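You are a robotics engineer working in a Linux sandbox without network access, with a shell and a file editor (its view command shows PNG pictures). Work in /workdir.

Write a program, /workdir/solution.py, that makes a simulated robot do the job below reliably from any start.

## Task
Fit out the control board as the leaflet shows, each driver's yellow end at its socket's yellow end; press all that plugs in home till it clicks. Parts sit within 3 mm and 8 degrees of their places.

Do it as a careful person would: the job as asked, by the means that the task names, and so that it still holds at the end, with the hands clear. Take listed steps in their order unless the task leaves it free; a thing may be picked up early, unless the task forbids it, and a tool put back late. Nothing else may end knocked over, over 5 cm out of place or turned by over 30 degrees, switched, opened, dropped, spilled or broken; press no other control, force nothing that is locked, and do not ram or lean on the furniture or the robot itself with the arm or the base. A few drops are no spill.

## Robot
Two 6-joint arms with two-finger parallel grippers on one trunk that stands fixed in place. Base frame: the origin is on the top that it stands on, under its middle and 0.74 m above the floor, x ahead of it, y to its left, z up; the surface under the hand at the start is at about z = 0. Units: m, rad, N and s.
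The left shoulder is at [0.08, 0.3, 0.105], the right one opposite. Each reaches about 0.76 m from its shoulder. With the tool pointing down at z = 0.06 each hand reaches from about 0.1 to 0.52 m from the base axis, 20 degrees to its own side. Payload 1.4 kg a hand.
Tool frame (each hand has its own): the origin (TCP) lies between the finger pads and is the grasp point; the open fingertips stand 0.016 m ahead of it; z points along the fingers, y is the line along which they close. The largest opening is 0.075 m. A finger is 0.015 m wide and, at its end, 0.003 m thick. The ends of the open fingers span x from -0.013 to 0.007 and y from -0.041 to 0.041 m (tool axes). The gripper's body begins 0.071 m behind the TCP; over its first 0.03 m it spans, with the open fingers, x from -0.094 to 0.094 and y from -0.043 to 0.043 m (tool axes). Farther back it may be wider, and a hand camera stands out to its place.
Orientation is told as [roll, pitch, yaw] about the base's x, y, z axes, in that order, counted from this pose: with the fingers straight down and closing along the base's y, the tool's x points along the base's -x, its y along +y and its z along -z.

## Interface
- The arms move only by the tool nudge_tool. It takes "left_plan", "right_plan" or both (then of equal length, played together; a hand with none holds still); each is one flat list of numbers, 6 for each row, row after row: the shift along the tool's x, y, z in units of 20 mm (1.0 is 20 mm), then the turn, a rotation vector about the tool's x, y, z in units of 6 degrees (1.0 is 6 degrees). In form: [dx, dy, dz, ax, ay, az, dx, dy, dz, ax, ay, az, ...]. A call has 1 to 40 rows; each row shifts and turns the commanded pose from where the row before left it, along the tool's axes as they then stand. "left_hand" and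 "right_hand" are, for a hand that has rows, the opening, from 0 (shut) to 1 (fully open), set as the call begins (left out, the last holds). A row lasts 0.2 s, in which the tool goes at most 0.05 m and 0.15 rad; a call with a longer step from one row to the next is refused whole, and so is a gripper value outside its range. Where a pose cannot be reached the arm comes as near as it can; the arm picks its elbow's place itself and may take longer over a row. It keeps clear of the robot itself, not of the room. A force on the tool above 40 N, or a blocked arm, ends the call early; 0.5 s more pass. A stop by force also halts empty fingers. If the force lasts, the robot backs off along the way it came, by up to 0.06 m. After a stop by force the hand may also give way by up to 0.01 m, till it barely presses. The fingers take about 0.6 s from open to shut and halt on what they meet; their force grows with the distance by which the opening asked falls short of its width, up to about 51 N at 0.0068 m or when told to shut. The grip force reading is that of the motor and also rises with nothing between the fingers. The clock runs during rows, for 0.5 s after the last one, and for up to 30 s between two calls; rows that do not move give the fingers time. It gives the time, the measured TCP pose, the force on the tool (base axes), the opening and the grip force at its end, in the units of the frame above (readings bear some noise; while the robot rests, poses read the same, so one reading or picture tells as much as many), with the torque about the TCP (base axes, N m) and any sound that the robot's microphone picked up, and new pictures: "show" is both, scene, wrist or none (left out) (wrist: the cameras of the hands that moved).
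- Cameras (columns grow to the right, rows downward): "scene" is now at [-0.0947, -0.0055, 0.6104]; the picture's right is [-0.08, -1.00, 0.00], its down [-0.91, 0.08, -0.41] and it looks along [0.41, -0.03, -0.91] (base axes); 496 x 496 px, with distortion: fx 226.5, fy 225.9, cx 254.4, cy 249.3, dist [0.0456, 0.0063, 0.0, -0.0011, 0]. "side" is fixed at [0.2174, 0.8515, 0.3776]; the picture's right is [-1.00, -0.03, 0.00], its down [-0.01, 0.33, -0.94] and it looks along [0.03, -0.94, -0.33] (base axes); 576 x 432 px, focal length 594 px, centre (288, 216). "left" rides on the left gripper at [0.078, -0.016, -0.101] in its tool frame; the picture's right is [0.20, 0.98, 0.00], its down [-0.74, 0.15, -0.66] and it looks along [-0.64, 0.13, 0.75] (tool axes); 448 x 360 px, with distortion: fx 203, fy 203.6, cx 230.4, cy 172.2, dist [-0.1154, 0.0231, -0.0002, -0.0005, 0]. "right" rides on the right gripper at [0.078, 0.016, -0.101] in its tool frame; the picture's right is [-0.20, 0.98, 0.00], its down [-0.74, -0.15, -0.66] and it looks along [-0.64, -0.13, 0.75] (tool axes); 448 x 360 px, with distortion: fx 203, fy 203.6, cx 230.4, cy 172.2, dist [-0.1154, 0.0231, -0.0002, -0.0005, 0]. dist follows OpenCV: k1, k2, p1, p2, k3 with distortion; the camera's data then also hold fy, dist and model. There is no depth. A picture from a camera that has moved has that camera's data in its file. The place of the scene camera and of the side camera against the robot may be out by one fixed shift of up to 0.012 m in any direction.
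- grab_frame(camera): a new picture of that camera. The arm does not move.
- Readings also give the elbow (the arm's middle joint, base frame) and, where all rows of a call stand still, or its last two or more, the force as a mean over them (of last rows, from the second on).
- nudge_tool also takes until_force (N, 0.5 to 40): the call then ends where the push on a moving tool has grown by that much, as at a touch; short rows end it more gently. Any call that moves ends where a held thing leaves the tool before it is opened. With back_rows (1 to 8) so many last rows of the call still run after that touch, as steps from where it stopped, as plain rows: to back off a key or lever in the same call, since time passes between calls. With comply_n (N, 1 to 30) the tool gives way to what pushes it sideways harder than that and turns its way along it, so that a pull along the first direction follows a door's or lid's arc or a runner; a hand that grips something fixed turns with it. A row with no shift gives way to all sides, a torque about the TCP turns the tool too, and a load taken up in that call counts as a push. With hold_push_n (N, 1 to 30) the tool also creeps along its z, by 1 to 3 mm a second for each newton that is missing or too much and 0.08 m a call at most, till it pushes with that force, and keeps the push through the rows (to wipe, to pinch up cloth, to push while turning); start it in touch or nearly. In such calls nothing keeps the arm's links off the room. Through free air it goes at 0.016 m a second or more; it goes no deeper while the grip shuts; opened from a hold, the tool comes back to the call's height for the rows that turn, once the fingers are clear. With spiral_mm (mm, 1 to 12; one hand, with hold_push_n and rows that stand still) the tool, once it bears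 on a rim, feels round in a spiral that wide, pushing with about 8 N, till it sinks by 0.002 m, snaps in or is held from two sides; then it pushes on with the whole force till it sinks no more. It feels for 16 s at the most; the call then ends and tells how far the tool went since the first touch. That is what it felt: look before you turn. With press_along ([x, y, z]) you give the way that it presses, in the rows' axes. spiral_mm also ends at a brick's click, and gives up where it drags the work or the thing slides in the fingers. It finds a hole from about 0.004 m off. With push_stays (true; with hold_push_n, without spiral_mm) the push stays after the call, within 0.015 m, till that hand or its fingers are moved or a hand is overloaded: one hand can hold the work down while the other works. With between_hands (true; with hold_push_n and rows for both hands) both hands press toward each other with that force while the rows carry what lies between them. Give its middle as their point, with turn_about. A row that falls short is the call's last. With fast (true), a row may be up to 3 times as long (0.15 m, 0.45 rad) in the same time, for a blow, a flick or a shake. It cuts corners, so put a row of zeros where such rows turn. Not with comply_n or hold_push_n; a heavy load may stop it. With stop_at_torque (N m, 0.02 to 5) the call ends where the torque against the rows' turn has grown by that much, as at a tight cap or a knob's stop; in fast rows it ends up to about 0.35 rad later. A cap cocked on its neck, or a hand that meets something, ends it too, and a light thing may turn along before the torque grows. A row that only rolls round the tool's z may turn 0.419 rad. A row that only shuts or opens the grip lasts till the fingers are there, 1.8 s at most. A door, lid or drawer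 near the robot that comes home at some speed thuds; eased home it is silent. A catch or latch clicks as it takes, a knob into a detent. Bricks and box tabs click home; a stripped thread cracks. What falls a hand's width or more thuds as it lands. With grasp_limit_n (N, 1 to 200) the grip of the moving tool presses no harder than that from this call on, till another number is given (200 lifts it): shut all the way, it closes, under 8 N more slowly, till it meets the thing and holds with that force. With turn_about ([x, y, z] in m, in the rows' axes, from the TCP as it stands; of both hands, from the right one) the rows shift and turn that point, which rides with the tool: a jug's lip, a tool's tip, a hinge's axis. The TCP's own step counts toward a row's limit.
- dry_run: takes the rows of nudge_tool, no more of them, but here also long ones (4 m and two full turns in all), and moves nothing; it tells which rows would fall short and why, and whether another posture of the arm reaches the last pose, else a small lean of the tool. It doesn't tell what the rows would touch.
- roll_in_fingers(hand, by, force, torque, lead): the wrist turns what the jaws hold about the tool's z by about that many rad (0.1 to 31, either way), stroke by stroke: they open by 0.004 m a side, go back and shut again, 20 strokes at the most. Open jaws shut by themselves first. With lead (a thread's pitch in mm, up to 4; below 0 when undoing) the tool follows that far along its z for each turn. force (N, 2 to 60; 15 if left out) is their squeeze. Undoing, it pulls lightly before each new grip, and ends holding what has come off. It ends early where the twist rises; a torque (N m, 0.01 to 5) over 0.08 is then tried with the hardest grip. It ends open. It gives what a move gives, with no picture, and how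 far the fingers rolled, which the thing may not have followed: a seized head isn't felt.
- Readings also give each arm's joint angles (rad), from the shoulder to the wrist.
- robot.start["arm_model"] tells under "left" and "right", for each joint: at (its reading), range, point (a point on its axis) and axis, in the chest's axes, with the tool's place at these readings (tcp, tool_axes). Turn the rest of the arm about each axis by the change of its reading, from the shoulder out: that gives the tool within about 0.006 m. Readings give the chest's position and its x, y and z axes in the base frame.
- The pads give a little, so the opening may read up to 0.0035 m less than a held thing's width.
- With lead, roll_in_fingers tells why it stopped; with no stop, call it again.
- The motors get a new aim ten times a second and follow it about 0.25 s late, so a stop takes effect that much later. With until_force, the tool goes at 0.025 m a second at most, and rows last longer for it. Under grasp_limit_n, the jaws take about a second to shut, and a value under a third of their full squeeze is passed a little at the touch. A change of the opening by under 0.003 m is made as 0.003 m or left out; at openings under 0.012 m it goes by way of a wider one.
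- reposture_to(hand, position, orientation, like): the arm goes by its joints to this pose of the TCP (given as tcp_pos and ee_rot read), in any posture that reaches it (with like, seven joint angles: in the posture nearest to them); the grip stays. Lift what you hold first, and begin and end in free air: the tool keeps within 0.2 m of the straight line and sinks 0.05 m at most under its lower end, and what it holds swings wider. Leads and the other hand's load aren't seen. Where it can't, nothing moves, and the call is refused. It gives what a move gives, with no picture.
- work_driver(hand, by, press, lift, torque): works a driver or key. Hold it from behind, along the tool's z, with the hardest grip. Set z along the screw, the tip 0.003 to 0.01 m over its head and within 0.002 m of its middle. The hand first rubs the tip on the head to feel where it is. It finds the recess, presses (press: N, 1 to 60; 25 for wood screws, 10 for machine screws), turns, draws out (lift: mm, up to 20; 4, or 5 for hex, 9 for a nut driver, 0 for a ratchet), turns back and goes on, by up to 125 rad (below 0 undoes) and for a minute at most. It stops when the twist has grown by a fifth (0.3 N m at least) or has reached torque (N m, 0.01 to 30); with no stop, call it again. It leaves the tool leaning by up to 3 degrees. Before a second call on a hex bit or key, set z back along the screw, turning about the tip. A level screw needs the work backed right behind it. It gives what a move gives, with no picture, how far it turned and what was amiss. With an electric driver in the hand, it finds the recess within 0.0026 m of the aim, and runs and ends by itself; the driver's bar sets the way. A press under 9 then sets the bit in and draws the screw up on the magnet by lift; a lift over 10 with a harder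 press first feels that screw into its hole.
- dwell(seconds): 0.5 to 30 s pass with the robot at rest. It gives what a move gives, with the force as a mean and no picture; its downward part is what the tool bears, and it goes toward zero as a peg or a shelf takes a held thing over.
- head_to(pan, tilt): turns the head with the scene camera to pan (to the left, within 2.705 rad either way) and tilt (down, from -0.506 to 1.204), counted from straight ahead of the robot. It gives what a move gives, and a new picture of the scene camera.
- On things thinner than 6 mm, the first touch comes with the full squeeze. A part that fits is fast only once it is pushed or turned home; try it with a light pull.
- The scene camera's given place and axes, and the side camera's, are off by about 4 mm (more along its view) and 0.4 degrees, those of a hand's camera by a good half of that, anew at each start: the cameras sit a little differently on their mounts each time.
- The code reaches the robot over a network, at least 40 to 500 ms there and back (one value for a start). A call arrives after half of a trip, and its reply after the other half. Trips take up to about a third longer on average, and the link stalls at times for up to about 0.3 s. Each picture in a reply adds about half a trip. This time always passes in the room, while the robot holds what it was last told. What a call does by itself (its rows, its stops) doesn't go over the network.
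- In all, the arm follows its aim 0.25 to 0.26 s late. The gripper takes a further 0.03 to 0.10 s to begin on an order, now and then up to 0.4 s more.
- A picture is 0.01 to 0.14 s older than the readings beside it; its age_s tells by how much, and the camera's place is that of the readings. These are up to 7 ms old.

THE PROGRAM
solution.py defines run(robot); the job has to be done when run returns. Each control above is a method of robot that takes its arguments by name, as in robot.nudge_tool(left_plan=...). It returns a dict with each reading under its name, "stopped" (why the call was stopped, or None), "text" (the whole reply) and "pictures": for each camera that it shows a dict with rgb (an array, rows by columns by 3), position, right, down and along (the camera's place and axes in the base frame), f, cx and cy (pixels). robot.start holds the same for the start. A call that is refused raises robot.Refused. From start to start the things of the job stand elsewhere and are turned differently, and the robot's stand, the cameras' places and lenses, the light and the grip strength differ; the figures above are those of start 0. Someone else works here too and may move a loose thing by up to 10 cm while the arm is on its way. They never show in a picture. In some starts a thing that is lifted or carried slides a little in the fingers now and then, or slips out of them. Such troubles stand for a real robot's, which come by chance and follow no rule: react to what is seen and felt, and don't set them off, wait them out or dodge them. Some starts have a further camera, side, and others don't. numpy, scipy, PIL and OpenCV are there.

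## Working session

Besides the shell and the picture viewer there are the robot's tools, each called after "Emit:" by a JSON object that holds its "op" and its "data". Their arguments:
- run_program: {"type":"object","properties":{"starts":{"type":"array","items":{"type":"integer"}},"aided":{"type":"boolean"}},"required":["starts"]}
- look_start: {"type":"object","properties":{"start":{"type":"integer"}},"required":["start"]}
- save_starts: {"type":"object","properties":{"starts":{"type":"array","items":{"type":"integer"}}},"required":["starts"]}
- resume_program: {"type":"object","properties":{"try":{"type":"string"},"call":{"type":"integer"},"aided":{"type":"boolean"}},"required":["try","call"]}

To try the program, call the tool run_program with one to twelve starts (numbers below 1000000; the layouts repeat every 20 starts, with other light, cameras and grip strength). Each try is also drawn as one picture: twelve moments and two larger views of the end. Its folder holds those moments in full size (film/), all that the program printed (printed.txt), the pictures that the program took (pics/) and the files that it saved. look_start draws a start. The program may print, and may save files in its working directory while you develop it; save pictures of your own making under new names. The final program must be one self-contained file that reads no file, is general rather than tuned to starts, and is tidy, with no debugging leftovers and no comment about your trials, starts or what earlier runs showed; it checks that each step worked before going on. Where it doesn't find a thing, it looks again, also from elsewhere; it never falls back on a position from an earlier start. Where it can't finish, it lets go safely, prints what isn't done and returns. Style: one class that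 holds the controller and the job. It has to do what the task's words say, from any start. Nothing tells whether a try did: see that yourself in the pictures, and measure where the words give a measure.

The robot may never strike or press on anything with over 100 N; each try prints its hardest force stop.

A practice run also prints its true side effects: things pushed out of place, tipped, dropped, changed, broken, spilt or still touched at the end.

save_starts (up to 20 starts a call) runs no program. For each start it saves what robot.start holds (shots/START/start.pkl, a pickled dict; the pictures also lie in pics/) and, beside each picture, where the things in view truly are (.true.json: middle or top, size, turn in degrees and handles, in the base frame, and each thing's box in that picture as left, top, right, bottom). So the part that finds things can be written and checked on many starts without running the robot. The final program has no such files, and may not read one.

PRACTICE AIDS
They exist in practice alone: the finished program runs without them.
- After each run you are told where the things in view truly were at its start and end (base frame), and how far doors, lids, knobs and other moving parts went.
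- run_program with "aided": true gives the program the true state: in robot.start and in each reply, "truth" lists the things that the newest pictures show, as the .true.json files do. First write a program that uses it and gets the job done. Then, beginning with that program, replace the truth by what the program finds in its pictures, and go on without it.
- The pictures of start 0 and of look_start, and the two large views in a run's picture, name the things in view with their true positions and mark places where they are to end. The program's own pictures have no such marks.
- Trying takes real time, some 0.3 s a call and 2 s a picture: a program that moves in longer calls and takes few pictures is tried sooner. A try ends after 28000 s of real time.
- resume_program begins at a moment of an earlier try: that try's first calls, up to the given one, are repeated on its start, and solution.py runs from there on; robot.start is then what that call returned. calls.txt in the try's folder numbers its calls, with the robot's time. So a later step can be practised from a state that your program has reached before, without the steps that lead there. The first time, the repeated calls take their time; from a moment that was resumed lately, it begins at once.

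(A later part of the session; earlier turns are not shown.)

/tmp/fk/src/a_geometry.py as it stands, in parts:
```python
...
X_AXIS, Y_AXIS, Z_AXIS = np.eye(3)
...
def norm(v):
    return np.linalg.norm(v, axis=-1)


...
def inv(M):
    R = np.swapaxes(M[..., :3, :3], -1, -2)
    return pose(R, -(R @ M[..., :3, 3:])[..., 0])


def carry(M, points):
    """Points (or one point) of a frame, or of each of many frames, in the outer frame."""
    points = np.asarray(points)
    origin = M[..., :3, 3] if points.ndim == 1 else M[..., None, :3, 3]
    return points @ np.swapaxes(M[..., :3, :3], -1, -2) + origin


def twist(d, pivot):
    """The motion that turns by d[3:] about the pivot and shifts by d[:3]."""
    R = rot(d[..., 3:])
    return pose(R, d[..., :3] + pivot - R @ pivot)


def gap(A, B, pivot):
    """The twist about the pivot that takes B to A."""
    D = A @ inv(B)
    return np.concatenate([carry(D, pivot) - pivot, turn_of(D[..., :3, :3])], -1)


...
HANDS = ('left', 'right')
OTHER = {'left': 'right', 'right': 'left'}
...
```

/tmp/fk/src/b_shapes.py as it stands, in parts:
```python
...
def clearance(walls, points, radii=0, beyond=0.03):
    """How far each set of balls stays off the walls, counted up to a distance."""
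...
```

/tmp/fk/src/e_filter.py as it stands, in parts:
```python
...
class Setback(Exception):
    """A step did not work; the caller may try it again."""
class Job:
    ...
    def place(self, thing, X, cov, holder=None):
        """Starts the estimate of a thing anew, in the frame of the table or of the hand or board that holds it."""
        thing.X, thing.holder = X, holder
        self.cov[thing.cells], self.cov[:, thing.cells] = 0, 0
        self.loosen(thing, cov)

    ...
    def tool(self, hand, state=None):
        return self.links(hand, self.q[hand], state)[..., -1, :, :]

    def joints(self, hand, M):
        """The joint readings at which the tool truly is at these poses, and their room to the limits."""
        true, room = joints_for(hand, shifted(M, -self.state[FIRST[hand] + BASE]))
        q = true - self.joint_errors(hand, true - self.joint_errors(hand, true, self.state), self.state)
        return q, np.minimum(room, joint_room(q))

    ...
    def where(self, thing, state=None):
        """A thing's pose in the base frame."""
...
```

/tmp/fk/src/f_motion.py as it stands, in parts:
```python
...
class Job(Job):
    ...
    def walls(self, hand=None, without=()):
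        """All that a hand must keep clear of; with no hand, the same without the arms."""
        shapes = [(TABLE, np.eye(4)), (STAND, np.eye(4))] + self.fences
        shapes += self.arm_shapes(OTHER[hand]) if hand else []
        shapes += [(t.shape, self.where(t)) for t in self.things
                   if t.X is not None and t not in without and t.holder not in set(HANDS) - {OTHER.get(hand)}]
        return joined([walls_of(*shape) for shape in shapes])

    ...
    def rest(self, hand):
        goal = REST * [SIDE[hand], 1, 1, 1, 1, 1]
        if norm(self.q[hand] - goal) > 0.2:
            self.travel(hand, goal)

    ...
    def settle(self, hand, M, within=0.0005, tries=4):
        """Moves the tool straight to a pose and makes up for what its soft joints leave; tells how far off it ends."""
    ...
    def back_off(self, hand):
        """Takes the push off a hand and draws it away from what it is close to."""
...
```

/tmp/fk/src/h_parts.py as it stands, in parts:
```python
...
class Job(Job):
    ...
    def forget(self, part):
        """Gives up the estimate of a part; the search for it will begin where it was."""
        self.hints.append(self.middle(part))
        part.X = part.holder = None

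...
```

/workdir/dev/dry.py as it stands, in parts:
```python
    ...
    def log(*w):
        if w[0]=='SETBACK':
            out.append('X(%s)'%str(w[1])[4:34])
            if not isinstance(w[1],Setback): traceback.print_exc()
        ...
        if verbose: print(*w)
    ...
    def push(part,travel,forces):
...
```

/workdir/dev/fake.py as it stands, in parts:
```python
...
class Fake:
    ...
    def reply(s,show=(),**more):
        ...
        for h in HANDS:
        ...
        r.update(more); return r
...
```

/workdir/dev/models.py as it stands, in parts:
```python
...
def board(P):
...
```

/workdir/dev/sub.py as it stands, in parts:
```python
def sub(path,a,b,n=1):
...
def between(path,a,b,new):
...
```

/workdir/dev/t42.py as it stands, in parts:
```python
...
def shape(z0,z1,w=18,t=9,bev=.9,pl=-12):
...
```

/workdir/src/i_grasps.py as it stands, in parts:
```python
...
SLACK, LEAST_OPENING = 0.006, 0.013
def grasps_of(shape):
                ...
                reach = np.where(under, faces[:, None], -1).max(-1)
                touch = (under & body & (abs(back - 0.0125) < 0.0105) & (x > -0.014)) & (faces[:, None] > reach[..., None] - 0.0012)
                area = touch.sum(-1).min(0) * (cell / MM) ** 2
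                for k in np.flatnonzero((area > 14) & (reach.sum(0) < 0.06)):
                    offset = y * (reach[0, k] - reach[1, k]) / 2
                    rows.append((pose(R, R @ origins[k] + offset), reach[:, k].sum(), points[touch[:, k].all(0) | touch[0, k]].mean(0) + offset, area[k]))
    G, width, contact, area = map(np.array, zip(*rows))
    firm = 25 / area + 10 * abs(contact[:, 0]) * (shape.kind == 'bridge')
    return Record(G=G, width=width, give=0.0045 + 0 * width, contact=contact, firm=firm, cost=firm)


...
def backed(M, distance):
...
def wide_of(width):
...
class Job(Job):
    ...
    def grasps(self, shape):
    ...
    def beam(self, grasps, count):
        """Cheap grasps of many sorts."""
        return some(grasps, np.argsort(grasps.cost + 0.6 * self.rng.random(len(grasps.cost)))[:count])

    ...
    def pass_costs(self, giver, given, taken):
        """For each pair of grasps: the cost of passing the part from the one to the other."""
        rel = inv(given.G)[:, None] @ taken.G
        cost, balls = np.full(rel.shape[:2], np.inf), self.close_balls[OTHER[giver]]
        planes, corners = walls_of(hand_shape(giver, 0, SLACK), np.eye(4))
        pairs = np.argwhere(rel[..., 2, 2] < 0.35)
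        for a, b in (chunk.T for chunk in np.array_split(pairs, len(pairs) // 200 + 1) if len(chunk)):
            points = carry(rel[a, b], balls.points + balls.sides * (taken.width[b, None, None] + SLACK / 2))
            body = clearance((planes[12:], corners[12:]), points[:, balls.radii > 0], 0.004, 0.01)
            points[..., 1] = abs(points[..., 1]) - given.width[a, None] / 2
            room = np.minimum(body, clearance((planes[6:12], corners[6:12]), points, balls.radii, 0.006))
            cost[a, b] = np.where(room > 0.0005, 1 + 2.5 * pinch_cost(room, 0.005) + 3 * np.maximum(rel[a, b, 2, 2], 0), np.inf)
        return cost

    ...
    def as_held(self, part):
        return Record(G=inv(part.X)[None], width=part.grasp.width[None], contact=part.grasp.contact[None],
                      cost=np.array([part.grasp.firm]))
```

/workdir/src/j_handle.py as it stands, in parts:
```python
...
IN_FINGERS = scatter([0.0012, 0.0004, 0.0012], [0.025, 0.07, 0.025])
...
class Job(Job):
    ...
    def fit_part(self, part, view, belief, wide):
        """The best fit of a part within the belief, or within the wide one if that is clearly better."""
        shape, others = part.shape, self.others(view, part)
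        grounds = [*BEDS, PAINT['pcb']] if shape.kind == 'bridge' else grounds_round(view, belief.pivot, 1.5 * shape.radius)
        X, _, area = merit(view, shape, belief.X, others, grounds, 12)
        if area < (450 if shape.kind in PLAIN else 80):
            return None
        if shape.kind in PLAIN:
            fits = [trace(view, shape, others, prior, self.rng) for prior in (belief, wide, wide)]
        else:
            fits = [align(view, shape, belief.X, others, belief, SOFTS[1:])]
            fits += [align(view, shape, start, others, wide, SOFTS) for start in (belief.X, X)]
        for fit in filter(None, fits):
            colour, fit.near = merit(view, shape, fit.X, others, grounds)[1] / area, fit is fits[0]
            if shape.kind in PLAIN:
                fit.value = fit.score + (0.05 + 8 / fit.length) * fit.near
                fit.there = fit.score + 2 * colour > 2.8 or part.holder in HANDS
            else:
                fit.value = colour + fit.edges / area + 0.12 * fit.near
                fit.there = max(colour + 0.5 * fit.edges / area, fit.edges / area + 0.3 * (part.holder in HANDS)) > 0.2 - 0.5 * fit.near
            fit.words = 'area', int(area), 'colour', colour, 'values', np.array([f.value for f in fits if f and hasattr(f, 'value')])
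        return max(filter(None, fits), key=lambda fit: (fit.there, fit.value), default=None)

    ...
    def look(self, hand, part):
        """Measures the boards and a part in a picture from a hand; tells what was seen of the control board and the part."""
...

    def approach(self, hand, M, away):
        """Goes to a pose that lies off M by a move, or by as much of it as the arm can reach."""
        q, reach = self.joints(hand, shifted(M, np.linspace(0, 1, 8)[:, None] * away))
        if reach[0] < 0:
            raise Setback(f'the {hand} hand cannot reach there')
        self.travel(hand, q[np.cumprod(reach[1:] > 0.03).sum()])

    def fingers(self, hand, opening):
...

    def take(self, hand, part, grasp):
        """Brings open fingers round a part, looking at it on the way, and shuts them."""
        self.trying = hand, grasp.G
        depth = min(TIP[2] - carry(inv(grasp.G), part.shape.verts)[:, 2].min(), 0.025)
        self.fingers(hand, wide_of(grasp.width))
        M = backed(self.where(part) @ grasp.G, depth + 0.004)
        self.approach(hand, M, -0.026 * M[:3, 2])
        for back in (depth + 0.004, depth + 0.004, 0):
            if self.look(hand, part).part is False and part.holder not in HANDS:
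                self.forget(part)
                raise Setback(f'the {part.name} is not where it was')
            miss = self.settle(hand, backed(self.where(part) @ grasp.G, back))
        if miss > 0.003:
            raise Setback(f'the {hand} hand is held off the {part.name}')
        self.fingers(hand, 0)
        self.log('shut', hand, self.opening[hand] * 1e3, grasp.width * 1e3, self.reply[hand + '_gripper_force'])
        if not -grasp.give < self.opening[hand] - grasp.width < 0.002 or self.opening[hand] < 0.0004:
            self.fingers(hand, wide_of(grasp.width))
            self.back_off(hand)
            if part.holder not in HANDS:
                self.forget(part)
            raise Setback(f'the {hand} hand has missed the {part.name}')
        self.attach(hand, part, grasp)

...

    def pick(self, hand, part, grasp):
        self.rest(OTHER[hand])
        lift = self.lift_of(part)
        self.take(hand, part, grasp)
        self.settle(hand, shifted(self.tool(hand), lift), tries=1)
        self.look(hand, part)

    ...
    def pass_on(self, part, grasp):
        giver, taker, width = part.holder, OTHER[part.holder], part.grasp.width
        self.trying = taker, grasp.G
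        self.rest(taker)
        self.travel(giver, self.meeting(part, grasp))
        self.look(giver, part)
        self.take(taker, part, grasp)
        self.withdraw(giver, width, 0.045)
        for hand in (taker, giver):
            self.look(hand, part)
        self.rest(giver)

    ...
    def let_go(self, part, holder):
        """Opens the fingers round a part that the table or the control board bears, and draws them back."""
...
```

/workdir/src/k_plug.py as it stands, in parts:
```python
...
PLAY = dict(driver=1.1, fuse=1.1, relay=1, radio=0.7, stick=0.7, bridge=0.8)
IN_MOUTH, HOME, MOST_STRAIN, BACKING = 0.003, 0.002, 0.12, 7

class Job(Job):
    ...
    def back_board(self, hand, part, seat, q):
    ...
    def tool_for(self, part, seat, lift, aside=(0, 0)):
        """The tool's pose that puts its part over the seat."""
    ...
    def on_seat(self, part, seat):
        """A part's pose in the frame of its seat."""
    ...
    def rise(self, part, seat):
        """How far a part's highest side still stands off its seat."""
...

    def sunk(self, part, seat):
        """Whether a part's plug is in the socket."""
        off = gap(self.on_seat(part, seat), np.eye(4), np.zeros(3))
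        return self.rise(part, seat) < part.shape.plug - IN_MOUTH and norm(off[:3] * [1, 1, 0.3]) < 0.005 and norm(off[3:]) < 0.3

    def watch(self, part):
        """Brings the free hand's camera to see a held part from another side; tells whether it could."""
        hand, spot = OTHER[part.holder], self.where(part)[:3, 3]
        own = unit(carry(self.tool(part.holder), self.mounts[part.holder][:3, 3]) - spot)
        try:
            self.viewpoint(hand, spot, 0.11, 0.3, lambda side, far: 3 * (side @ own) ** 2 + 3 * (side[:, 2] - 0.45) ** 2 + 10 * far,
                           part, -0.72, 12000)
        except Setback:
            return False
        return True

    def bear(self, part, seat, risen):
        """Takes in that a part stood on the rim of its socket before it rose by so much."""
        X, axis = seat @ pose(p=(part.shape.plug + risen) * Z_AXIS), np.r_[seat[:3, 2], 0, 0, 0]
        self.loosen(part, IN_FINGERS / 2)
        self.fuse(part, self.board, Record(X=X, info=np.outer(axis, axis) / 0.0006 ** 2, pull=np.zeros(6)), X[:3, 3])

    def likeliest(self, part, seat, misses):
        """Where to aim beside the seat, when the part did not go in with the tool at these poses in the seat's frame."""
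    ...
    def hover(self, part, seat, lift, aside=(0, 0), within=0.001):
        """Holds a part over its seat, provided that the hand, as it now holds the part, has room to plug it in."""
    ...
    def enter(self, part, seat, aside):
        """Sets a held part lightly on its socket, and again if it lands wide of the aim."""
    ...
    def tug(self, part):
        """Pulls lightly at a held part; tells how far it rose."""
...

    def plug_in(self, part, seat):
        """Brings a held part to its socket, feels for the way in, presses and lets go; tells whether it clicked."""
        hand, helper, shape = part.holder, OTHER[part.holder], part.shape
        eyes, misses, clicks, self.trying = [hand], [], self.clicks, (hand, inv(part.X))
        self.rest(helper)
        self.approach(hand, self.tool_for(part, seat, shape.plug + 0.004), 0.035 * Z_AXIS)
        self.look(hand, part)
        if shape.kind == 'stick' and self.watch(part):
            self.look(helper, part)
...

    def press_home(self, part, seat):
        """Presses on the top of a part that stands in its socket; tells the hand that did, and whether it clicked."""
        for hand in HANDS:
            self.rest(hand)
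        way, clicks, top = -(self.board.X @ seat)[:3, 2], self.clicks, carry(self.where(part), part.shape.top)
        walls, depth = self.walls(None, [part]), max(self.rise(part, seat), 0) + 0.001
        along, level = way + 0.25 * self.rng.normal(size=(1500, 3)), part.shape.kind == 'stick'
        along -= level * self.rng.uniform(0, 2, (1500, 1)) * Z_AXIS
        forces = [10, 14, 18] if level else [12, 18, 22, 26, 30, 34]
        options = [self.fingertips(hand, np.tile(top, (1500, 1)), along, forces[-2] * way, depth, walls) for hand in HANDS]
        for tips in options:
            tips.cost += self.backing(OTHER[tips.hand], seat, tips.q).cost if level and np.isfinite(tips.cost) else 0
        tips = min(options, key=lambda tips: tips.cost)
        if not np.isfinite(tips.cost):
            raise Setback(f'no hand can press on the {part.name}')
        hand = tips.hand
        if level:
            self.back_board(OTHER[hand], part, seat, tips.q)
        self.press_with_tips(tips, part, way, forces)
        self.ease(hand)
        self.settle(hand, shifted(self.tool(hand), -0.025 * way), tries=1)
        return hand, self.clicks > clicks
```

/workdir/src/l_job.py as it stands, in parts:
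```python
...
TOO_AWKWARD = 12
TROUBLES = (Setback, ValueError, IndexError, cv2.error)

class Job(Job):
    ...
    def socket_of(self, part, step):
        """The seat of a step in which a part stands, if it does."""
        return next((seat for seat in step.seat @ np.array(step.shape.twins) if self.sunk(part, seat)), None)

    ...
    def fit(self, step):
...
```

```bash
cd /workdir; cat src/c_models.py src/b_shapes.py; cat dev/wrapper_full.py
```

```text
from b_shapes import *


# ---------------------------------------------------------------- the robot's own shape

# Cross-sections of a finger from its tip back: z, x from, x to, inner face, outer face.
FINGER = ((15.2, -3.4, 6.5, 0, 2.5), (13.7, -5.3, 6.9, 0, 2.8), (-7.5, -24.2, 6.8, 0.3, 6.4),
          (-22.3, -37.4, 7.1, 1.3, 11.1), (-47.3, -59.6, 7.1, 2.7, 21.8), (-57.3, -81, 6, 3.5, 27.1),
          (-64, -92, 7, 3.5, 28))
TIP = np.array([1.5, 0, 15.2]) * MM


def hand_shape(hand, inner, outer=None):
    """A hand with its fingers at an opening, or with the room they sweep between two openings."""
    inner, outer = inner / MM / 2, (outer or inner) / MM / 2
    pieces = []
    for side in (-1, 1):
        cuts = [(z, x0, x1, *sorted((side * (inner + y0), side * (outer + y1)))) for z, x0, x1, y0, y1 in FINGER]
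        pieces += [wedge(low, high, 'finger' if low[0] > -50 else 'unknown') for high, low in zip(cuts, cuts[1:])]
    body = [block((-96, 9), span(0, 2 * max(48, outer + 30)), (-100, -60)), block((-76, -12), (-32, 32), (-170, -100))]
    camera = [block((64, 98), span(-16 * SIDE[hand], 30), (-121, -87)),
              block((-12, 70), span(-8 * SIDE[hand], 28), (-135, -105))]
    return solid(pieces + body + camera, blunt=0.1)


def hand_balls(hand, steps):
    """Points on a shut hand with their radii, and the side to which each moves as it opens."""
    corners = hand_shape(hand, 0).corners
    groups = [([1], 0, -1), ([7], 0, 1), ([0], 0, -1), ([6], 0, 1), ([2, 3], 1, -1), ([8, 9], 1, 1),
              ([4], 2, -1), ([10], 2, 1), ([12, 13, 14, 15], 2, 0)]
    rows = [(*point, (0, 2 * MM, 5 * MM)[level], side)
            for which, level, side in groups for point in skin(corners[which], steps[level])]
    rows = np.unique(np.round(rows, 4), axis=0)
    return Record(points=rows[:, :3], radii=rows[:, 3], sides=rows[:, 4:] * Y_AXIS / 2)


ARM_SHAPES = [solid([block((-48, 48), (-48, 48), (-105, 45))]), solid([block((-45, 45), (-42, 42), (-45, 305))]),
              solid([block((-55, 45), (-38, 38), (-40, 285))]), solid([block((-75, 45), (-42, 42), (-35, 110))])]
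ARM_BALLS = [(1, (0.15, 0.21, 0.264), 0.05), (2, (0.07, 0.13, 0.19, 0.25), 0.042), (3, (0.037, 0.074), 0.045)]
STAND = solid([block((-120, 65), (-50, 50), (0, 700)), block((-120, 55), (-300, 300), (0, 125))]
              + [block((15, 105), span(y, 220), (0, 20)) for y in (-305, 305)]
              + [block((10, 110), span(y, 100), (0, 100)) for y in (-300, 300)])
TABLE = solid([block((-300, 1200), (-1200, 1200), (-300, 0))])
BACKDROP = solid([block((-9000, 9000), (-9000, 9000), (3000, 3100), 'wood')])


# ---------------------------------------------------------------- the things of the job

HALF_TURN = pose(np.diag([-1.0, -1.0, 1.0]))
DRIVER_SOCKETS, FUSE_HOLDERS = (-72, -36, 0, 36, 72), (-88, -56, -24)


def slot(x, y, width, length, top):
    return block(span(x, width), span(y, length), (top - 1, top + 0.02), 'slot')


def board_shape():
    """The control board: x runs toward the extruder socket, y toward the terminals."""
    body = [block((-125, 125), (-85, 85), (0, 34), 'case'), block((-112.3, 112.3), (-72.2, 72.2), (38.4, 40), 'pcb'),
            block(span(22, 30.3), span(-43, 30.3), (40, 51.1), 'black'),
            block(span(72, 9.3), span(-43, 28.3), (40, 49.1), 'cream')]
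    details = [slot(72, -43, 2.7, 22.2, 49.1), block(span(90, 13.35), (-85.02, -84), span(18, 5.5), 'slot')]
    details += [block(span(5.5 * k - 20, 2.8), (-85.02, -84), span(16, 17.1), 'slot') for k in range(12)]
    marks = [(10, -33, 51), (34, -33, 51), (72, -39, 49), (90, -85, 18), (-20, -85, 16), (40, -85, 16)]
    bounds = [block((-82, 82), (46, 70), (40, 51.1))]
    for x in DRIVER_SOCKETS:
        body += [block(span(x, 19.5), span(26, 27.4), (40, 49), 'black')]
        details += [slot(x - 6.35, 26, 2.9, 21.6, 49), slot(x + 6.35, 26, 2.9, 21.6, 49),
                    block(span(x, 19.54), span(38.2, 3.04), (40, 49.1), 'yellow'),
                    rod(x, 50, 3.55, (40, 49.2), 'black'), rod(x, 50, 3.55, (49.2, 49.5), 'white'),
                    block(span(x, 18), span(65.5, 9), (40, 51.1), 'terminal')]
        marks += [(x, 42, 49), (x, 12, 49), (x, 65, 51)]
    for x in FUSE_HOLDERS:
        body += [block(span(x, 9.3), span(-43, 23.3), (40, 50.1), 'black')]
        details += [slot(x, -43, 2.9, 16.8, 50.1)]
        marks += [(x, -38, 50)]
    for x, width, length in ((-80, 7.8, 5.8), (-50, 11.8, 5.8), (-2, 15.8, 15.8), (44, 9.9, 7.9), (82, 14, 6)):
        details += [block(span(x, width), span(-13 if x == -80 else -12, length), (40, 41.7), 'black')]
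        marks += [(x, -12, 42)]
    for s in (-1, 1):
        details += [block(span(s * 105, 10), (-70, 70), (-2.9, 0))]
        details += [rod(s * 102, 26, 5.5, (40, 43.1), 'steel'), rod(s * 102, 26, 2.3, (40, 59.5), 'steel'),
                    slot(22 + s * 8, -43, 2.9, 16.7, 51.1),
                    rod(s * 106, -66, 2.9, (40, 41), 'steel'), rod(s * 106, 66, 2.9, (40, 41), 'steel')]
        bounds += [block(span(s * 102, 6), span(26, 6), (40, 60))]
        marks += [(s * 102, 26, 43), (s * 112, -72, 40), (s * 112, 72, 40), (s * 125, -85, 34)]
    return solid(body + details, body + bounds, marks=np.array(marks) * MM, blunt=0.1)


def driver_shape(colour):
    """Like every part: the plane z = 0 meets its seat, and it plugs in along -z."""
    body = [block(span(0, 15.2), span(0, 20.3), (2.5, 4.1), 'white'), block(span(0, 14), (5.3, 10), (4.1, 10), 'yellow')]
    details = [block(span(0, 10.4), (-10, 4), (4.1, 7.1), colour)]
    details += [block(span(k * 2.925, 1.3), (-10, 4), (4.1, 16), colour) for k in range(-2, 3)]
    bounds = [block(span(0, 13), (-10, 4), (4.1, 16))]
    for x in (-6.35, 6.35):
        body += [block(span(x, 2.5), span(0, 20.3), (0, 2.5), 'black')]
        details += [block(span(x, 0.64), span((k - 3.5) * 2.54, 0.64), (-6, 0), 'gold') for k in range(8)]
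        bounds += [block(span(x, 0.64), span(0, 18.4), (-6, 0))]
    return solid(body + details, body + bounds, kind='driver', colour=colour, top=np.array([0, -1.5, 16]) * MM, twins=[np.eye(4)], plug=6 * MM, blunt=0.1,
                 ups=np.array([X_AXIS, -X_AXIS, Y_AXIS, -Y_AXIS, -Z_AXIS]))


def fuse_shape(colour):
    pieces = [block(span(0, 4), span(0, 18.5), (0, 10.5), colour), block(span(0, 5), span(0, 19), (10.5, 12.5), colour)]
    pieces += [block(span(0, 0.8), span(y, 5.2), (-7, 0), 'steel') for y in (-4.65, 4.65)]
    return solid(pieces, kind='fuse', colour=colour, twins=[np.eye(4), HALF_TURN], plug=7 * MM, blunt=0.1,
                 ups=np.array([X_AXIS, -X_AXIS]))


def relay_shape():
    pieces = [block(span(0, 28), span(0, 28), (0, 25), 'orange')]
    pieces += [block(span(x, 0.8), span(y, 6.3), (-9, 0), 'steel') for x in (-8, 8) for y in (-4.3, 4.3)]
    return solid(pieces, kind='relay', colour='orange', twins=[np.eye(4), HALF_TURN], plug=9 * MM, blunt=0.1,
                 ups=np.r_[np.eye(3), -np.eye(3)])


def radio_shape():
    pieces = [block(span(0, 1.6), span(0, 25), (0, 22), 'purple'), block(span(0, 6), span(0, 25), (22, 32), 'purple'),
              block(span(0, 1.6), span(0, 21), (-6, 0), 'purple')]
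    shield = block(span(0, 3), span(0, 16), (4, 20), 'shield')
    return solid(pieces + [shield], pieces, kind='radio', colour='purple', twins=[np.eye(4), HALF_TURN], plug=6 * MM, blunt=0.1,
                 ups=np.array([X_AXIS, -X_AXIS, Z_AXIS]))


def stick_shape():
    body, plug = (span(0, 18), span(0, 9), (0, 40)), block(span(0, 12), span(0, 4.5), (-12, 0), 'steel')
    return solid([bevelled(*body[:2], (-1.5, 40.5), 0.9, 'ivory'), plug], [block(*body), plug], kind='stick', colour='ivory',
                 twins=[np.eye(4), HALF_TURN], plug=12 * MM, blunt=0.1, ups=np.array([Y_AXIS, -Y_AXIS]))


def bridge_shape():
    deck = [block(span(0, 220), span(0, 46), (30, 40), 'grey')]
    details = [rod(x, 0, 19, (29.98, 40.02), 'black', 16) for x in (-52, 0, 52)]
    details += [rod(x, 0, 5.5, (0, 30), 'grey') for x in (-102, 102)]
    legs = [block(span(x, 11), span(0, 11), (0, 30)) for x in (-102, 102)]
    return solid(deck + details, deck + legs, kind='bridge', colour='grey', twins=[np.eye(4), HALF_TURN], plug=16.4 * MM,
                 blunt=0.1, ups=np.array([Y_AXIS, -Y_AXIS, Z_AXIS, -Z_AXIS]))


def leaflet_steps():
    """What goes where on the control board, in the leaflet's order."""
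    axis_driver = driver_shape('blue')
    rows = [(f'{name} driver', axis_driver, (x, 26, 49)) for name, x in zip(('X', 'Y', 'Z1', 'Z2'), DRIVER_SOCKETS)]
    rows += [('extruder driver', driver_shape('red'), (DRIVER_SOCKETS[-1], 26, 49))]
    rows += [(f'{amps} A fuse', fuse_shape(colour), (x, -43, 50.1))
             for amps, colour, x in zip((10, 15, 30), ('scarlet', 'blue', 'green'), FUSE_HOLDERS)]
    rows += [('relay', relay_shape(), (22, -43, 51.1)), ('radio card', radio_shape(), (72, -43, 49.1)),
             ('memory stick', stick_shape(), (90, -85, 18)), ('fan bridge', bridge_shape(), (0, 26, 43.1))]
    return [Record(name=name, shape=shape, part=None, presses=0, shifts=0, seat=pose(spin(X_AXIS, np.pi / 2 * (shape.kind == 'stick')), np.array(at) * MM))
            for name, shape, at in rows]


def holder(x, y, width, length, top, slots, long):
    return [block(span(x, width), span(y, length), (9, top), 'pink')] + [slot(x + s, y, 2.9, long, top) for s in slots]


def parts_board_shape(hand):
    """The board with foam holders on one hand's side, its y axis pointing away from the robot."""
    if hand == 'left':
        groups = [holder(x, y, 22.5, 29.3, 19, (-6.35, 6.35), 21.6) for x, y in ((-65, -75), (0, -75), (65, -75), (0, 0))]
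        groups += [holder(-40, 75, 30.5, 30.5, 20, (-8, 8), 16.7), holder(55, 60, 12, 29, 19, (0,), 22),
                   [block(span(-65, 29.3), span(0, 22.5), (9, 19), 'pink'), slot(-65, -6.35, 21.6, 2.9, 19),
                    slot(-65, 6.35, 21.6, 2.9, 19)]]
    else:
        groups = [holder(x, -75, 12.5, 25.5, 20, (0,), 16.8) for x in (-80, -30, 20)]
        groups += [[block(span(x, 4), span(55, 4), (9, 12), 'black')] for x in (-102, 102)]
    plate = block(span(0, 210 if hand == 'left' else 250), (-120, 120), (0, 9), 'ply')
    marks = np.r_[[g[0].verts[4:].mean(0) for g in groups], plate.verts[4:]]
    rest = [block(span(80, 12), (-78, -48), (9, 15))] * (hand == 'right')
    return solid([plate] + sum(groups, rest), [plate] + rest + [g[0] for g in groups], marks=marks, blunt=0.25)


def leaflet_shape():
    """The leaflet leans back from its foot, which runs along its y axis."""
    return solid([wedge((0, 0, 193, -210, 210), (267, 186, 195, -210, 210))])


LEAFLET_FOOT = solid([block((0, 30), (-212, 212), (0, 1), 'paper'), block((-20, 0), (-240, 240), (0, 1), 'wood'),
                      block((0, 30), (-245, -222), (0, 1), 'wood'), block((0, 30), (222, 245), (0, 1), 'wood')])
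from a_geometry import *


# ---------------------------------------------------------------- shapes

PAINT = dict(
    unknown=(0, 0, 0), blue=(42, 80, 138), red=(150, 33, 27), yellow=(185, 140, 36), white=(190, 170, 148),
    black=(46, 39, 32), gold=(135, 98, 40), steel=(168, 152, 134), orange=(200, 99, 36), purple=(80, 46, 104),
    green=(58, 141, 71), scarlet=(196, 56, 50), pcb=(45, 95, 60), case=(150, 150, 155), slot=(15, 15, 15),
    cream=(205, 195, 170), terminal=(65, 135, 80), pink=(195, 118, 122), grey=(130, 120, 110),
    ply=(225, 186, 140), paper=(218, 193, 166), wood=(205, 160, 115), ivory=(218, 196, 172), finger=(62, 58, 55),
    shield=(160, 130, 96), grain=(190, 134, 88))


def span(centre, size):
    return centre - size / 2, centre + size / 2


def piece(verts, normals, sides, paint):
    verts, normals = np.array(verts) * MM, unit(normals)
    return Record(verts=verts, normals=normals, offsets=(verts @ normals.T).max(0), sides=sides, paint=paint)


def wedge(low, high, paint='unknown'):
    """The body between two rectangles, each (z, x0, x1, y0, y1)."""
    k = np.subtract(high[1:], low[1:]) / (high[0] - low[0])
    normals = [[-1, 0, k[0]], [1, 0, -k[1]], [0, -1, k[2]], [0, 1, -k[3]], [0, 0, -1], [0, 0, 1]]
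    return piece([[x, y, r[0]] for r in (low, high) for x in r[1:3] for y in r[3:]], normals, range(6), paint)


def block(x, y, z, paint='unknown'):
    return wedge((z[0], *x, *y), (z[1], *x, *y), paint)


def bevelled(x, y, z, bevel, paint):
    corners = block(x, y, z).verts / MM
    inward = np.sign(corners.mean(0) - corners) * bevel
    normals = sorted((n for n in np.array([*np.ndindex(3, 3, 3)]) - 1 if 0 < n @ n < 3), key=norm)
    return piece(np.vstack([corners + inward * (1 - axis) for axis in np.eye(3)]), normals, range(18), paint)


def rod(x, y, radius, z, paint, faces=10):
    angles = np.arange(faces) * 2 * np.pi / faces
    corner = radius / np.sqrt(np.sinc(2 / faces))
    verts = [[x + corner * np.cos(a), y + corner * np.sin(a), h] for a in angles + np.pi / faces for h in z]
    normals = np.r_[np.c_[np.cos(angles), np.sin(angles), 0 * angles], [-Z_AXIS, Z_AXIS]]
    return piece(verts, normals, [6] * faces + [4, 5], paint)


def solid(pieces, bounds=None, **more):
    """A shape of convex pieces; bounds are six-sided pieces that stand for it in collision checks.

    Faces of one paint that look the same way share a key, as they share their shade. Key 0 is the background,
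    key 1 what cannot be predicted.
    """
    keys = [('wood', -1), ('unknown', 0)]
    for p in pieces:
        own = [(p.paint, side * (p.paint != 'unknown')) for side in p.sides]
        keys += [k for k in dict.fromkeys(own) if k not in keys]
        p.ids = np.array([keys.index(k) for k in own], np.uint8)
    verts = np.vstack([p.verts for p in pieces])
    middle = (verts.min(0) + verts.max(0)) / 2
    names = sorted({k[0] for k in keys[2:]})
    bounds = bounds or pieces
    shape = Record(
        pieces=pieces, keys=keys, verts=verts, middle=middle, radius=norm(verts - middle).max(), names=names,
        firsts=np.cumsum([0] + [len(p.verts) for p in pieces[:-1]]), stencils=None, grasps=None,
        colours=np.array([PAINT[k[0]] for k in keys], F32),
        named=np.array([[paint == name and side >= 0 for name in names] for paint, side in keys], F32),
        planes=np.array([np.c_[p.normals, -p.offsets] for p in bounds]), corners=np.array([p.verts for p in bounds]))
    if 'kind' in more:
        shape.skin = skin(shape.corners, shape.radius / 6)
        shape.top = Z_AXIS * verts[:, 2].max()
        shape.core = middle - Z_AXIS * verts[:, 2].min() / 2
    vars(shape).update(more)
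    return shape


def walls_of(shape, X):
    """The bounds of a shape at a pose: their planes and their corners."""
    return shape.planes @ inv(X), carry(X, shape.corners)


def joined(walls):
    return tuple(np.concatenate(part) for part in zip(*walls))


def clearance(walls, points, radii=0, beyond=0.03):
    """How far each set of balls stays off the walls, counted up to a distance."""
    planes, corners = walls
    flat = points.reshape(-1, 3)
    reach = beyond + np.max(radii)
    near = ((corners.min(1) < flat.max(0) + reach) & (corners.max(1) > flat.min(0) - reach)).all(1)
    coords, room = np.vstack([flat.T, np.ones(len(flat))]).astype(F32), np.full(len(flat), reach, F32)
    for sides in planes[near].astype(F32):
        np.minimum(room, (sides @ coords).max(0), out=room)
    return np.minimum((room.reshape(points.shape[:-1]) - radii).min(-1), beyond)


def skin(corners, step):
    """Points on the surface of six-sided pieces."""
    points = []
    for c in np.reshape(corners, (-1, 2, 2, 2, 3)):
        counts = [int(norm(np.diff(c, axis=k)).max() / step) + 2 for k in range(3)]
        w = [np.linspace([1, 0], [0, 1], n) for n in counts]
        inner = np.pad(np.ones(np.subtract(counts, 2), bool), 1)
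        points.append(np.einsum('ai,bj,ck,ijkd->abcd', *w, c)[~inner])
    return np.vstack(points)
import sys,os,shutil
if not os.path.exists('src'): shutil.copytree('/workdir/src','src',ignore=shutil.ignore_patterns('__pycache__'))
sys.path[:0]=['/workdir/dev']
from rec import *
sys.path.insert(0,os.path.abspath('src'))
from l_job import *
import resource
class Enough(BaseException): pass
def run(robot):
    cv2.setNumThreads(1); robot=Recorder(robot); j=Job(); j.setup(robot); logger(j); shower(j); events(j); fit=j.fit; log=j.log; n=[0]
    def fit_saved(step):
        if step.part is None:
            save(j,f'job_{robot.n}.pkl'); j.log('STEP',step.name); fit(step)
    def counted(*w):
        log(*w); n[0]+=w[0]=='SETBACK'
        if w[0]=='SETBACK' and not isinstance(w[1],Setback): import traceback; log('BUG',traceback.format_exc())
        if n[0]>22 or j.reply['time_s']>2600 or os.path.exists('/workdir/STOP'): raise Enough
    j.fit=fit_saved; j.log=counted
    try: j.work()
    except Enough: print('cut short')
    save(j,'job_end.pkl')
    print('cpu %d s, %d MB'%(time.process_time(),resource.getrusage(0).ru_maxrss/1024))
```

```bash
cd /workdir/dev; cat sub.py; cat > /tmp/e1.py <<'EOF'
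import sys; sys.path.insert(0,'/workdir/dev')
from sub import *
import os; os.chdir('/workdir')
# ---- 1 plug_in
between('src/k_plug.py','    def plug_in(self, part, seat):','    def press_home(self, part, seat):','''    def drive_in(self, part, seat, eyes):
        """Pushes a part that has been set on its socket; tells whether the socket has taken it."""
        clicks, long = self.clicks, part.shape.plug > LONG_PLUG
        self.push(part, 0, [8, 13] if long else [10, 14, 18, 22])
        if self.clicks == clicks:
            for eye in eyes:
                self.look(eye, part)
            self.log('SEAT', gap(self.on_seat(part, seat), np.eye(4), np.zeros(3)) * 1e3, self.rise(part, seat) * 1e3)
            risen = 0 if long and self.sunk(part, seat) else self.tug(part)
            if risen > 0.002:
                self.bear(part, seat, risen)
                return False
        for _ in range(2):
            if self.clicks == clicks and part.shape.kind != 'bridge':
                self.push(part, 0, [10, 14, 18] if long else [14, 18, 22, 25])
        return True

    def plug_in(self, part, seat):
        """Brings a held part to its socket, feels for the way in, presses and lets go; tells whether it clicked."""
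        hand, helper, level = part.holder, OTHER[part.holder], part.shape.kind == 'stick'
        eyes, misses, clicks, self.trying = [hand], [], self.clicks, (hand, inv(part.X))
        self.rest(helper)
        self.approach(hand, self.tool_for(part, seat, part.shape.plug + 0.004), 0.035 * Z_AXIS)
        self.look(hand, part)
        if level and self.watch(part):
            self.look(helper, part)
        self.hover(part, seat, 0.004)
        sure = self.look(hand, part).board and part.shape.kind != 'bridge'
        if level:
            self.back_board(helper, part, seat, self.q[hand])
        for attempt in range(10 if level else 6):
            if not level and attempt == bool(sure) and self.watch(part):
                self.look(helper, part)
                eyes.append(helper)
            self.enter(part, seat, self.likeliest(part, seat, misses))
            misses.append(inv(self.board.X @ seat) @ self.tool(hand))
            if self.drive_in(part, seat, eyes):
                self.let_go(part, 'board')
                return self.clicks > clicks
        raise Setback(f'the {part.name} does not go in')

''')
sub('src/k_plug.py','IN_MOUTH, HOME, MOST_STRAIN, BACKING = 0.003, 0.002, 0.12, 7','IN_MOUTH, LONG_PLUG, HOME, MOST_STRAIN, BACKING = 0.003, 0.01, 0.002, 0.12, 7')
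sub('src/k_plug.py','''    def sunk(self, part, seat):
        """Whether a part's plug is in the socket."""''','''    def sunk(self, part, seat, depth=IN_MOUTH):
        """Whether a part's plug is at least so deep in the socket."""''')
sub('src/k_plug.py','part.shape.plug - IN_MOUTH and norm','part.shape.plug - depth and norm')
sub('src/l_job.py','''        return next((seat for seat in step.seat @ np.array(step.shape.twins) if self.sunk(part, seat)), None)''','''        depth = IN_MOUTH if step.shape.plug > LONG_PLUG else -0.0015
        return next((seat for seat in step.seat @ np.array(step.shape.twins) if self.sunk(part, seat, depth)), None)''')
sub('src/l_job.py','ValueError, IndexError, cv2.error','ValueError, LookupError, cv2.error')
# ---- 2, 3 take
between('src/j_handle.py','    def take(self, hand, part, grasp):','    def pick(self, hand, part, grasp):','''    def check_grasp(self, hand, part, grasp):
        """Gives up a grasp that no longer suits the part as it is now seen; else tells how much room it leaves."""
        q, reach = self.joints(hand, self.where(part) @ grasp.G)
        room = self.room(hand, q, self.walls(hand, [part]), np.array([grasp.width, wide_of(grasp.width)])[:, None, None], False).min()
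        self.log('grasp', hand, 'reach', reach, 'room', room * 1e3)
        if reach < 0.01 or room < (-0.0005 if part.holder in HANDS else -0.0035):
            self.trying = None
            raise Setback(f'the {part.name} is turned otherwise than was thought')
        return room

    def take(self, hand, part, grasp):
        """Brings open fingers round a part, looking at it on the way, and shuts them."""
        self.trying = hand, grasp.G
        depth = min(TIP[2] - carry(inv(grasp.G), part.shape.verts)[:, 2].min(), 0.025)
        self.fingers(hand, wide_of(grasp.width))
        M = backed(self.where(part) @ grasp.G, depth + 0.004)
        self.approach(hand, M, -0.026 * M[:3, 2])
        for back in (depth + 0.004, depth + 0.004, 0):
            if self.look(hand, part).part is False and part.holder not in HANDS:
                self.forget(part)
                raise Setback(f'the {part.name} is not where it was')
            tight = self.check_grasp(hand, part, grasp) < 0.004 and part.holder not in HANDS
            self.settle(hand, backed(self.where(part) @ grasp.G, back))
        off = gap(inv(self.tool(hand)) @ self.where(part), inv(grasp.G), np.zeros(3))
        if norm(off[:3] * ([0.8, 0.8, 0.45] if tight else 1)) > 0.003:
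            raise Setback(f'the {hand} hand is held off the {part.name}')
        self.fingers(hand, 0)
        self.log('shut', hand, self.opening[hand] * 1e3, grasp.width * 1e3, self.reply[hand + '_gripper_force'], off[:3] * 1e3)
        if not -grasp.give < self.opening[hand] - grasp.width < 0.002 or self.opening[hand] < 0.0004:
            self.fingers(hand, wide_of(grasp.width))
            self.back_off(hand)
            if part.holder not in HANDS:
                self.forget(part)
            raise Setback(f'the {hand} hand has missed the {part.name}')
        off *= [1, 0, 0.5, 0, 1, 0]  # The fingers centre the part, and may have been stopped by what it lies on.
        self.place(part, twist(off, np.zeros(3)) @ inv(grasp.G), IN_FINGERS + np.diag(off * off), hand)
        part.grasp = grasp

''')
sub('src/j_handle.py','''        self.look(giver, part)
        self.take(taker, part, grasp)''','''        self.look(giver, part)
        if self.watch(part):
            self.look(taker, part)
        self.check_grasp(taker, part, grasp)
        self.take(taker, part, grasp)''')
sub('src/j_handle.py','colour + fit.edges / area + 0.12 * fit.near','colour + fit.edges / area + (0.1 + 40 / area) * fit.near')
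# watch moves to j_handle
s=open('src/k_plug.py').read(); a=s.index('    def watch(self, part):'); b=s.index('    def bear(self'); w=s[a:b]
open('src/k_plug.py','w').write(s[:a]+s[b:])
sub('src/j_handle.py','    def approach(self, hand, M, away):',w+'    def approach(self, hand, M, away):')
sub('src/i_grasps.py','''            points = carry(rel[a, b], balls.points + balls.sides * (taken.width[b, None, None] + SLACK / 2))
            body = clearance((planes[12:], corners[12:]), points[:, balls.radii > 0], 0.004, 0.01)
            points[..., 1] = abs(points[..., 1]) - given.width[a, None] / 2
            room = np.minimum(body, clearance((planes[6:12], corners[6:12]), points, balls.radii, 0.006))
''','''            openings = np.array([taken.width[b] - 0.001, wide_of(taken.width[b])])
            points = carry(rel[a, b], balls.points + balls.sides * openings[..., None, None])
            body = clearance((planes[12:], corners[12:]), points[1][:, balls.radii > 0], 0.004, 0.01)
            points[..., 1] = abs(points[..., 1]) - given.width[a, None] / 2
            room = np.minimum(body, clearance((planes[6:12], corners[6:12]), points, balls.radii, 0.006).min(0))
''')
sub('src/i_grasps.py','''contact=contact, firm=firm, cost=firm)''','''contact=contact, firm=firm, cost=firm,
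                  luck=np.random.default_rng(0).random(len(G)))''')
sub('src/i_grasps.py','grasps.cost + 0.6 * self.rng.random(len(grasps.cost))','grasps.cost + 0.6 * grasps.luck')
sub('src/i_grasps.py','cost=np.array([part.grasp.firm]))','cost=np.array([part.grasp.firm]), luck=np.zeros(1))')
EOF
python3 /tmp/e1.py; cat dry.py; grep -n "def carry" -A6 ../src/a_geometry.py
```

```text
def sub(path,a,b,n=1):
    path='/workdir/'+path; s=open(path).read(); assert a in s,(path,a); open(path,'w').write(s.replace(a,b,n))
def between(path,a,b,new):
    path='/workdir/'+path; s=open(path).read(); i=s.index(a); k=s.index(b,i) if b else len(s); open(path,'w').write(s[:i]+new+s[k:])
"""Planning-only run: true poses, no pictures, presses always click."""
from fake import *
import importlib,time,traceback,runpy
if os.environ.get('BUILT'): globals().update(runpy.run_path(os.environ['BUILT']))
else: from l_job import *
cv2.setNumThreads(1)
def dry(n,seed=0,verbose=False):
    f=Fake(n,seed); j=Job(); j.setup(f); j.rng=np.random.default_rng(seed); j.state[:54]=f.j.state[:54]; f.picture=lambda name:None; out=[]
    def log(*w):
        if w[0]=='SETBACK':
            out.append('X(%s)'%str(w[1])[4:34])
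            if not isinstance(w[1],Setback): traceback.print_exc()
        if w[0]=='PLAN': out.append(''.join(h[0] for h in w[3]).upper()+('%.0f'%w[2] if w[2]>6 else ''))
        if verbose: print(*w)
    j.log=log; T={t.name:t for t in f.j.things}; j.place(j.board,T['control board'].X,0)
    j.balance('scene',f.st['pictures']['scene']); j.find_leaflet(j.view_of('scene',f.st['pictures']['scene']))
    for h in HANDS: j.view_of(h,f.st['pictures'][h])
    for t in f.j.things:
        if t.name=='parts board': j.place(j.trays['left' if t.X[1,3]>j.board.X[1,3] else 'right'],t.X,0)
    free=[t for t in f.j.things if hasattr(t.shape,'kind') and getattr(t.shape,'plug',None)]; twin={}
    for p in j.parts:
        t=[t for t in free if t.shape.kind==p.shape.kind and t.shape.colour==p.shape.colour]
        if t: free.remove(t[0]); twin[id(p)]=t[0]
    def find(shape):
        for p in j.parts:
            if p.X is None and id(p) in twin:
                t=twin[id(p)]; X=f.j.where(t); t.X,t.holder=X,None; j.lay(p,X); t.X=p.X
        if not any(p.shape is shape and p.X is not None and p.holder is None for p in j.parts): raise Setback('not in the truth')
    def look(hand,part):
        j.nudge(hand); t=twin[id(part)]
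        if part.holder in HANDS and t.holder==part.holder: part.X=t.X.copy()
        return Record(board=True,part=True)
    def push(part,travel,forces):
        j.slide(part.holder,shifted(j.tool(part.holder),-j.where(part)[:3,2]*(travel if forces[-1]<6 else part.shape.plug-.001)))
        j.clicks+=forces[-1]>6 and part.shape.kind!='bridge'
    j.find_parts,j.look,j.push,j.press,j.snap,j.sight_board=find,look,push,lambda *a:None,lambda h:None,lambda v:True
    j.first_look=lambda:True; j.fence_in(0); fit=j.fit
    def fit2(step):
        if step.part is None: out.append('|'+step.name.split()[0][:4]); fit(step)
    j.fit=fit2; t0=time.process_time()
    import io,contextlib
    with contextlib.redirect_stdout(sys.stdout if verbose else io.StringIO()): j.work()
    print(n,'undone',[s.name for s in j.steps if s.part is None],'sim %d cpu %d'%(f.t,time.process_time()-t0),' '.join(out)[:900],flush=True)
if __name__=='__main__':
    for n in sys.argv[1:]: dry(int(n)%20,int(n)//20,bool(os.environ.get('V')))
76:def carry(M, points):
77-    """Points (or one point) of a frame, or of each of many frames, in the outer frame."""
78-    points = np.asarray(points)
79-    origin = M[..., :3, 3] if points.ndim == 1 else M[..., None, :3, 3]
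80-    return points @ np.swapaxes(M[..., :3, :3], -1, -2) + origin
81-
82-
```

```bash
cd /workdir/dev; python3 - <<'EOF'
from sub import *
sub('src/j_handle.py','''            self.trying = None
            raise Setback(f'the {part.name} is turned otherwise than was thought')''','''            raise Setback(f'the {hand} hand has no room to take the {part.name}')''')
EOF
(python3 dry.py 0 2 3 6 8 > /tmp/d1.txt 2>&1 &  python3 dry.py 11 14 16 17 19 > /tmp/d2.txt 2>&1; wait); cat /tmp/d1.txt /tmp/d2.txt
```

```text
0 undone [] sim 620 cpu 48 |X LR LR R |Y LR LR R |Z1 LR LR R |Z2 LR LR R |extr LR LR R |10 RL RL L |15 RL RL L |30 RL RL L |rela LR LR R |radi L L |memo RL RL L |fan R R
2 undone [] sim 673 cpu 88 |X LR LR R |Y LR LR R |Z1 LR LR R |Z2 LR LR R |extr LR LR R |10 RL RL L |15 RL7 RL L |30 RL RL L |rela LR LR R |radi L L |memo RL6 RL7 L |fan R R
3 undone [] sim 817 cpu 80 |X LRL LRL RL L |Y LRL LRL RL L |Z1 LRL LRL RL L |Z2 LRL7 LRL6 RL L |extr LR LR R |10 RL6 RL L |15 RL9 RL6 L |30 RLR10 RLR10 LR R |rela LR LR R |radi L L |memo R R |fan LRL LRL X(right hand finds no clear way) LRL X(right hand finds no clear way) LRL RL L
6 undone [] sim 789 cpu 94 |X LR LR R |Y LR LR R |Z1 LR LR R |Z2 LR LR R |extr LR LR R |10 LR LR R |15 RL RL L |30 RL RL L |rela LR LR R |radi L L |memo RLR RLR LR R |fan LRL LRL X(right hand finds no clear way) LRL X(right hand finds no clear way) LRL RL L
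8 undone [] sim 597 cpu 46 |X LR LR R |Y LR LR R |Z1 LR LR R |Z2 LR LR R |extr LR LR R |10 RL RL L |15 RL6 RL L |30 RL RL L |rela LR LR R |radi L L |memo R R |fan R R
11 undone [] sim 660 cpu 57 |X LR LR R |Y LR LR R |Z1 LR LR R |Z2 LR LR R |extr LR LR R |10 RLR10 RLR9 LR R |15 RL RL L |30 RL RL L |rela LR LR R |radi L L |memo RL RL L |fan R R
14 undone [] sim 596 cpu 59 |X LR LR R |Y LR LR R |Z1 LR LR R |Z2 LR LR R |extr LR LR R |10 RL RL L |15 RL RL L |30 RL RL L |rela LR LR R |radi L L |memo R R |fan R R
16 undone [] sim 1337 cpu 220 |X LR LR X(right hand has missed the driv) LR9 X(right hand has missed the driv) LR LR X(right hand has missed the driv) LR9 X(right hand has missed the driv) LR13 X(right hand has missed the driv) LR16 X(right hand has missed the driv) LR LR X(right hand has missed the driv) LR9 X(right hand has missed the driv) LR13 X(right hand has missed the driv) LR16 X(right hand has missed the driv) LR LR X(right hand has missed the driv) LR8 X(right hand has missed the driv) LR9 X(right hand has missed the driv) LR11 X(right hand has missed the driv) |Y LR X(right hand has missed the driv) LR X(right hand has missed the driv) LR7 X(right hand has missed the driv) LR9 X(right hand has missed the driv) RLR X(left hand finds no clear way) RLR RLR LR X(hands find no place to meet) LR6 R |Z1 R R |Z2 L X(left hand has missed the drive) R R |extr LR LR R |10 RL RL L |15 RL RL L |30 RL7 RL L |rela LR LR 
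17 undone [] sim 844 cpu 77 |X LR LR R |Y LR LR R |Z1 LR LR R |Z2 LRL LRL RL X(left hand has missed the drive) RL X(left hand has missed the drive) RL6 X(left hand has missed the drive) RL7 X(left hand has missed the drive) RL RL L |extr LR LR R |10 RL RL L |15 RL RL L |30 RL RL L |rela LR LR R |radi L L |memo RL RLR LRL RL L |fan R X(left hand finds no clear way) R R
19 undone [] sim 613 cpu 48 |X LR LR R |Y LR LR R |Z1 LR LR R |Z2 LR LR R |extr LR LR R |10 RL RL L |15 RL RL L |30 RLR9 RLR8 LR R |rela LR LR R |radi R R |memo R R |fan R R
```

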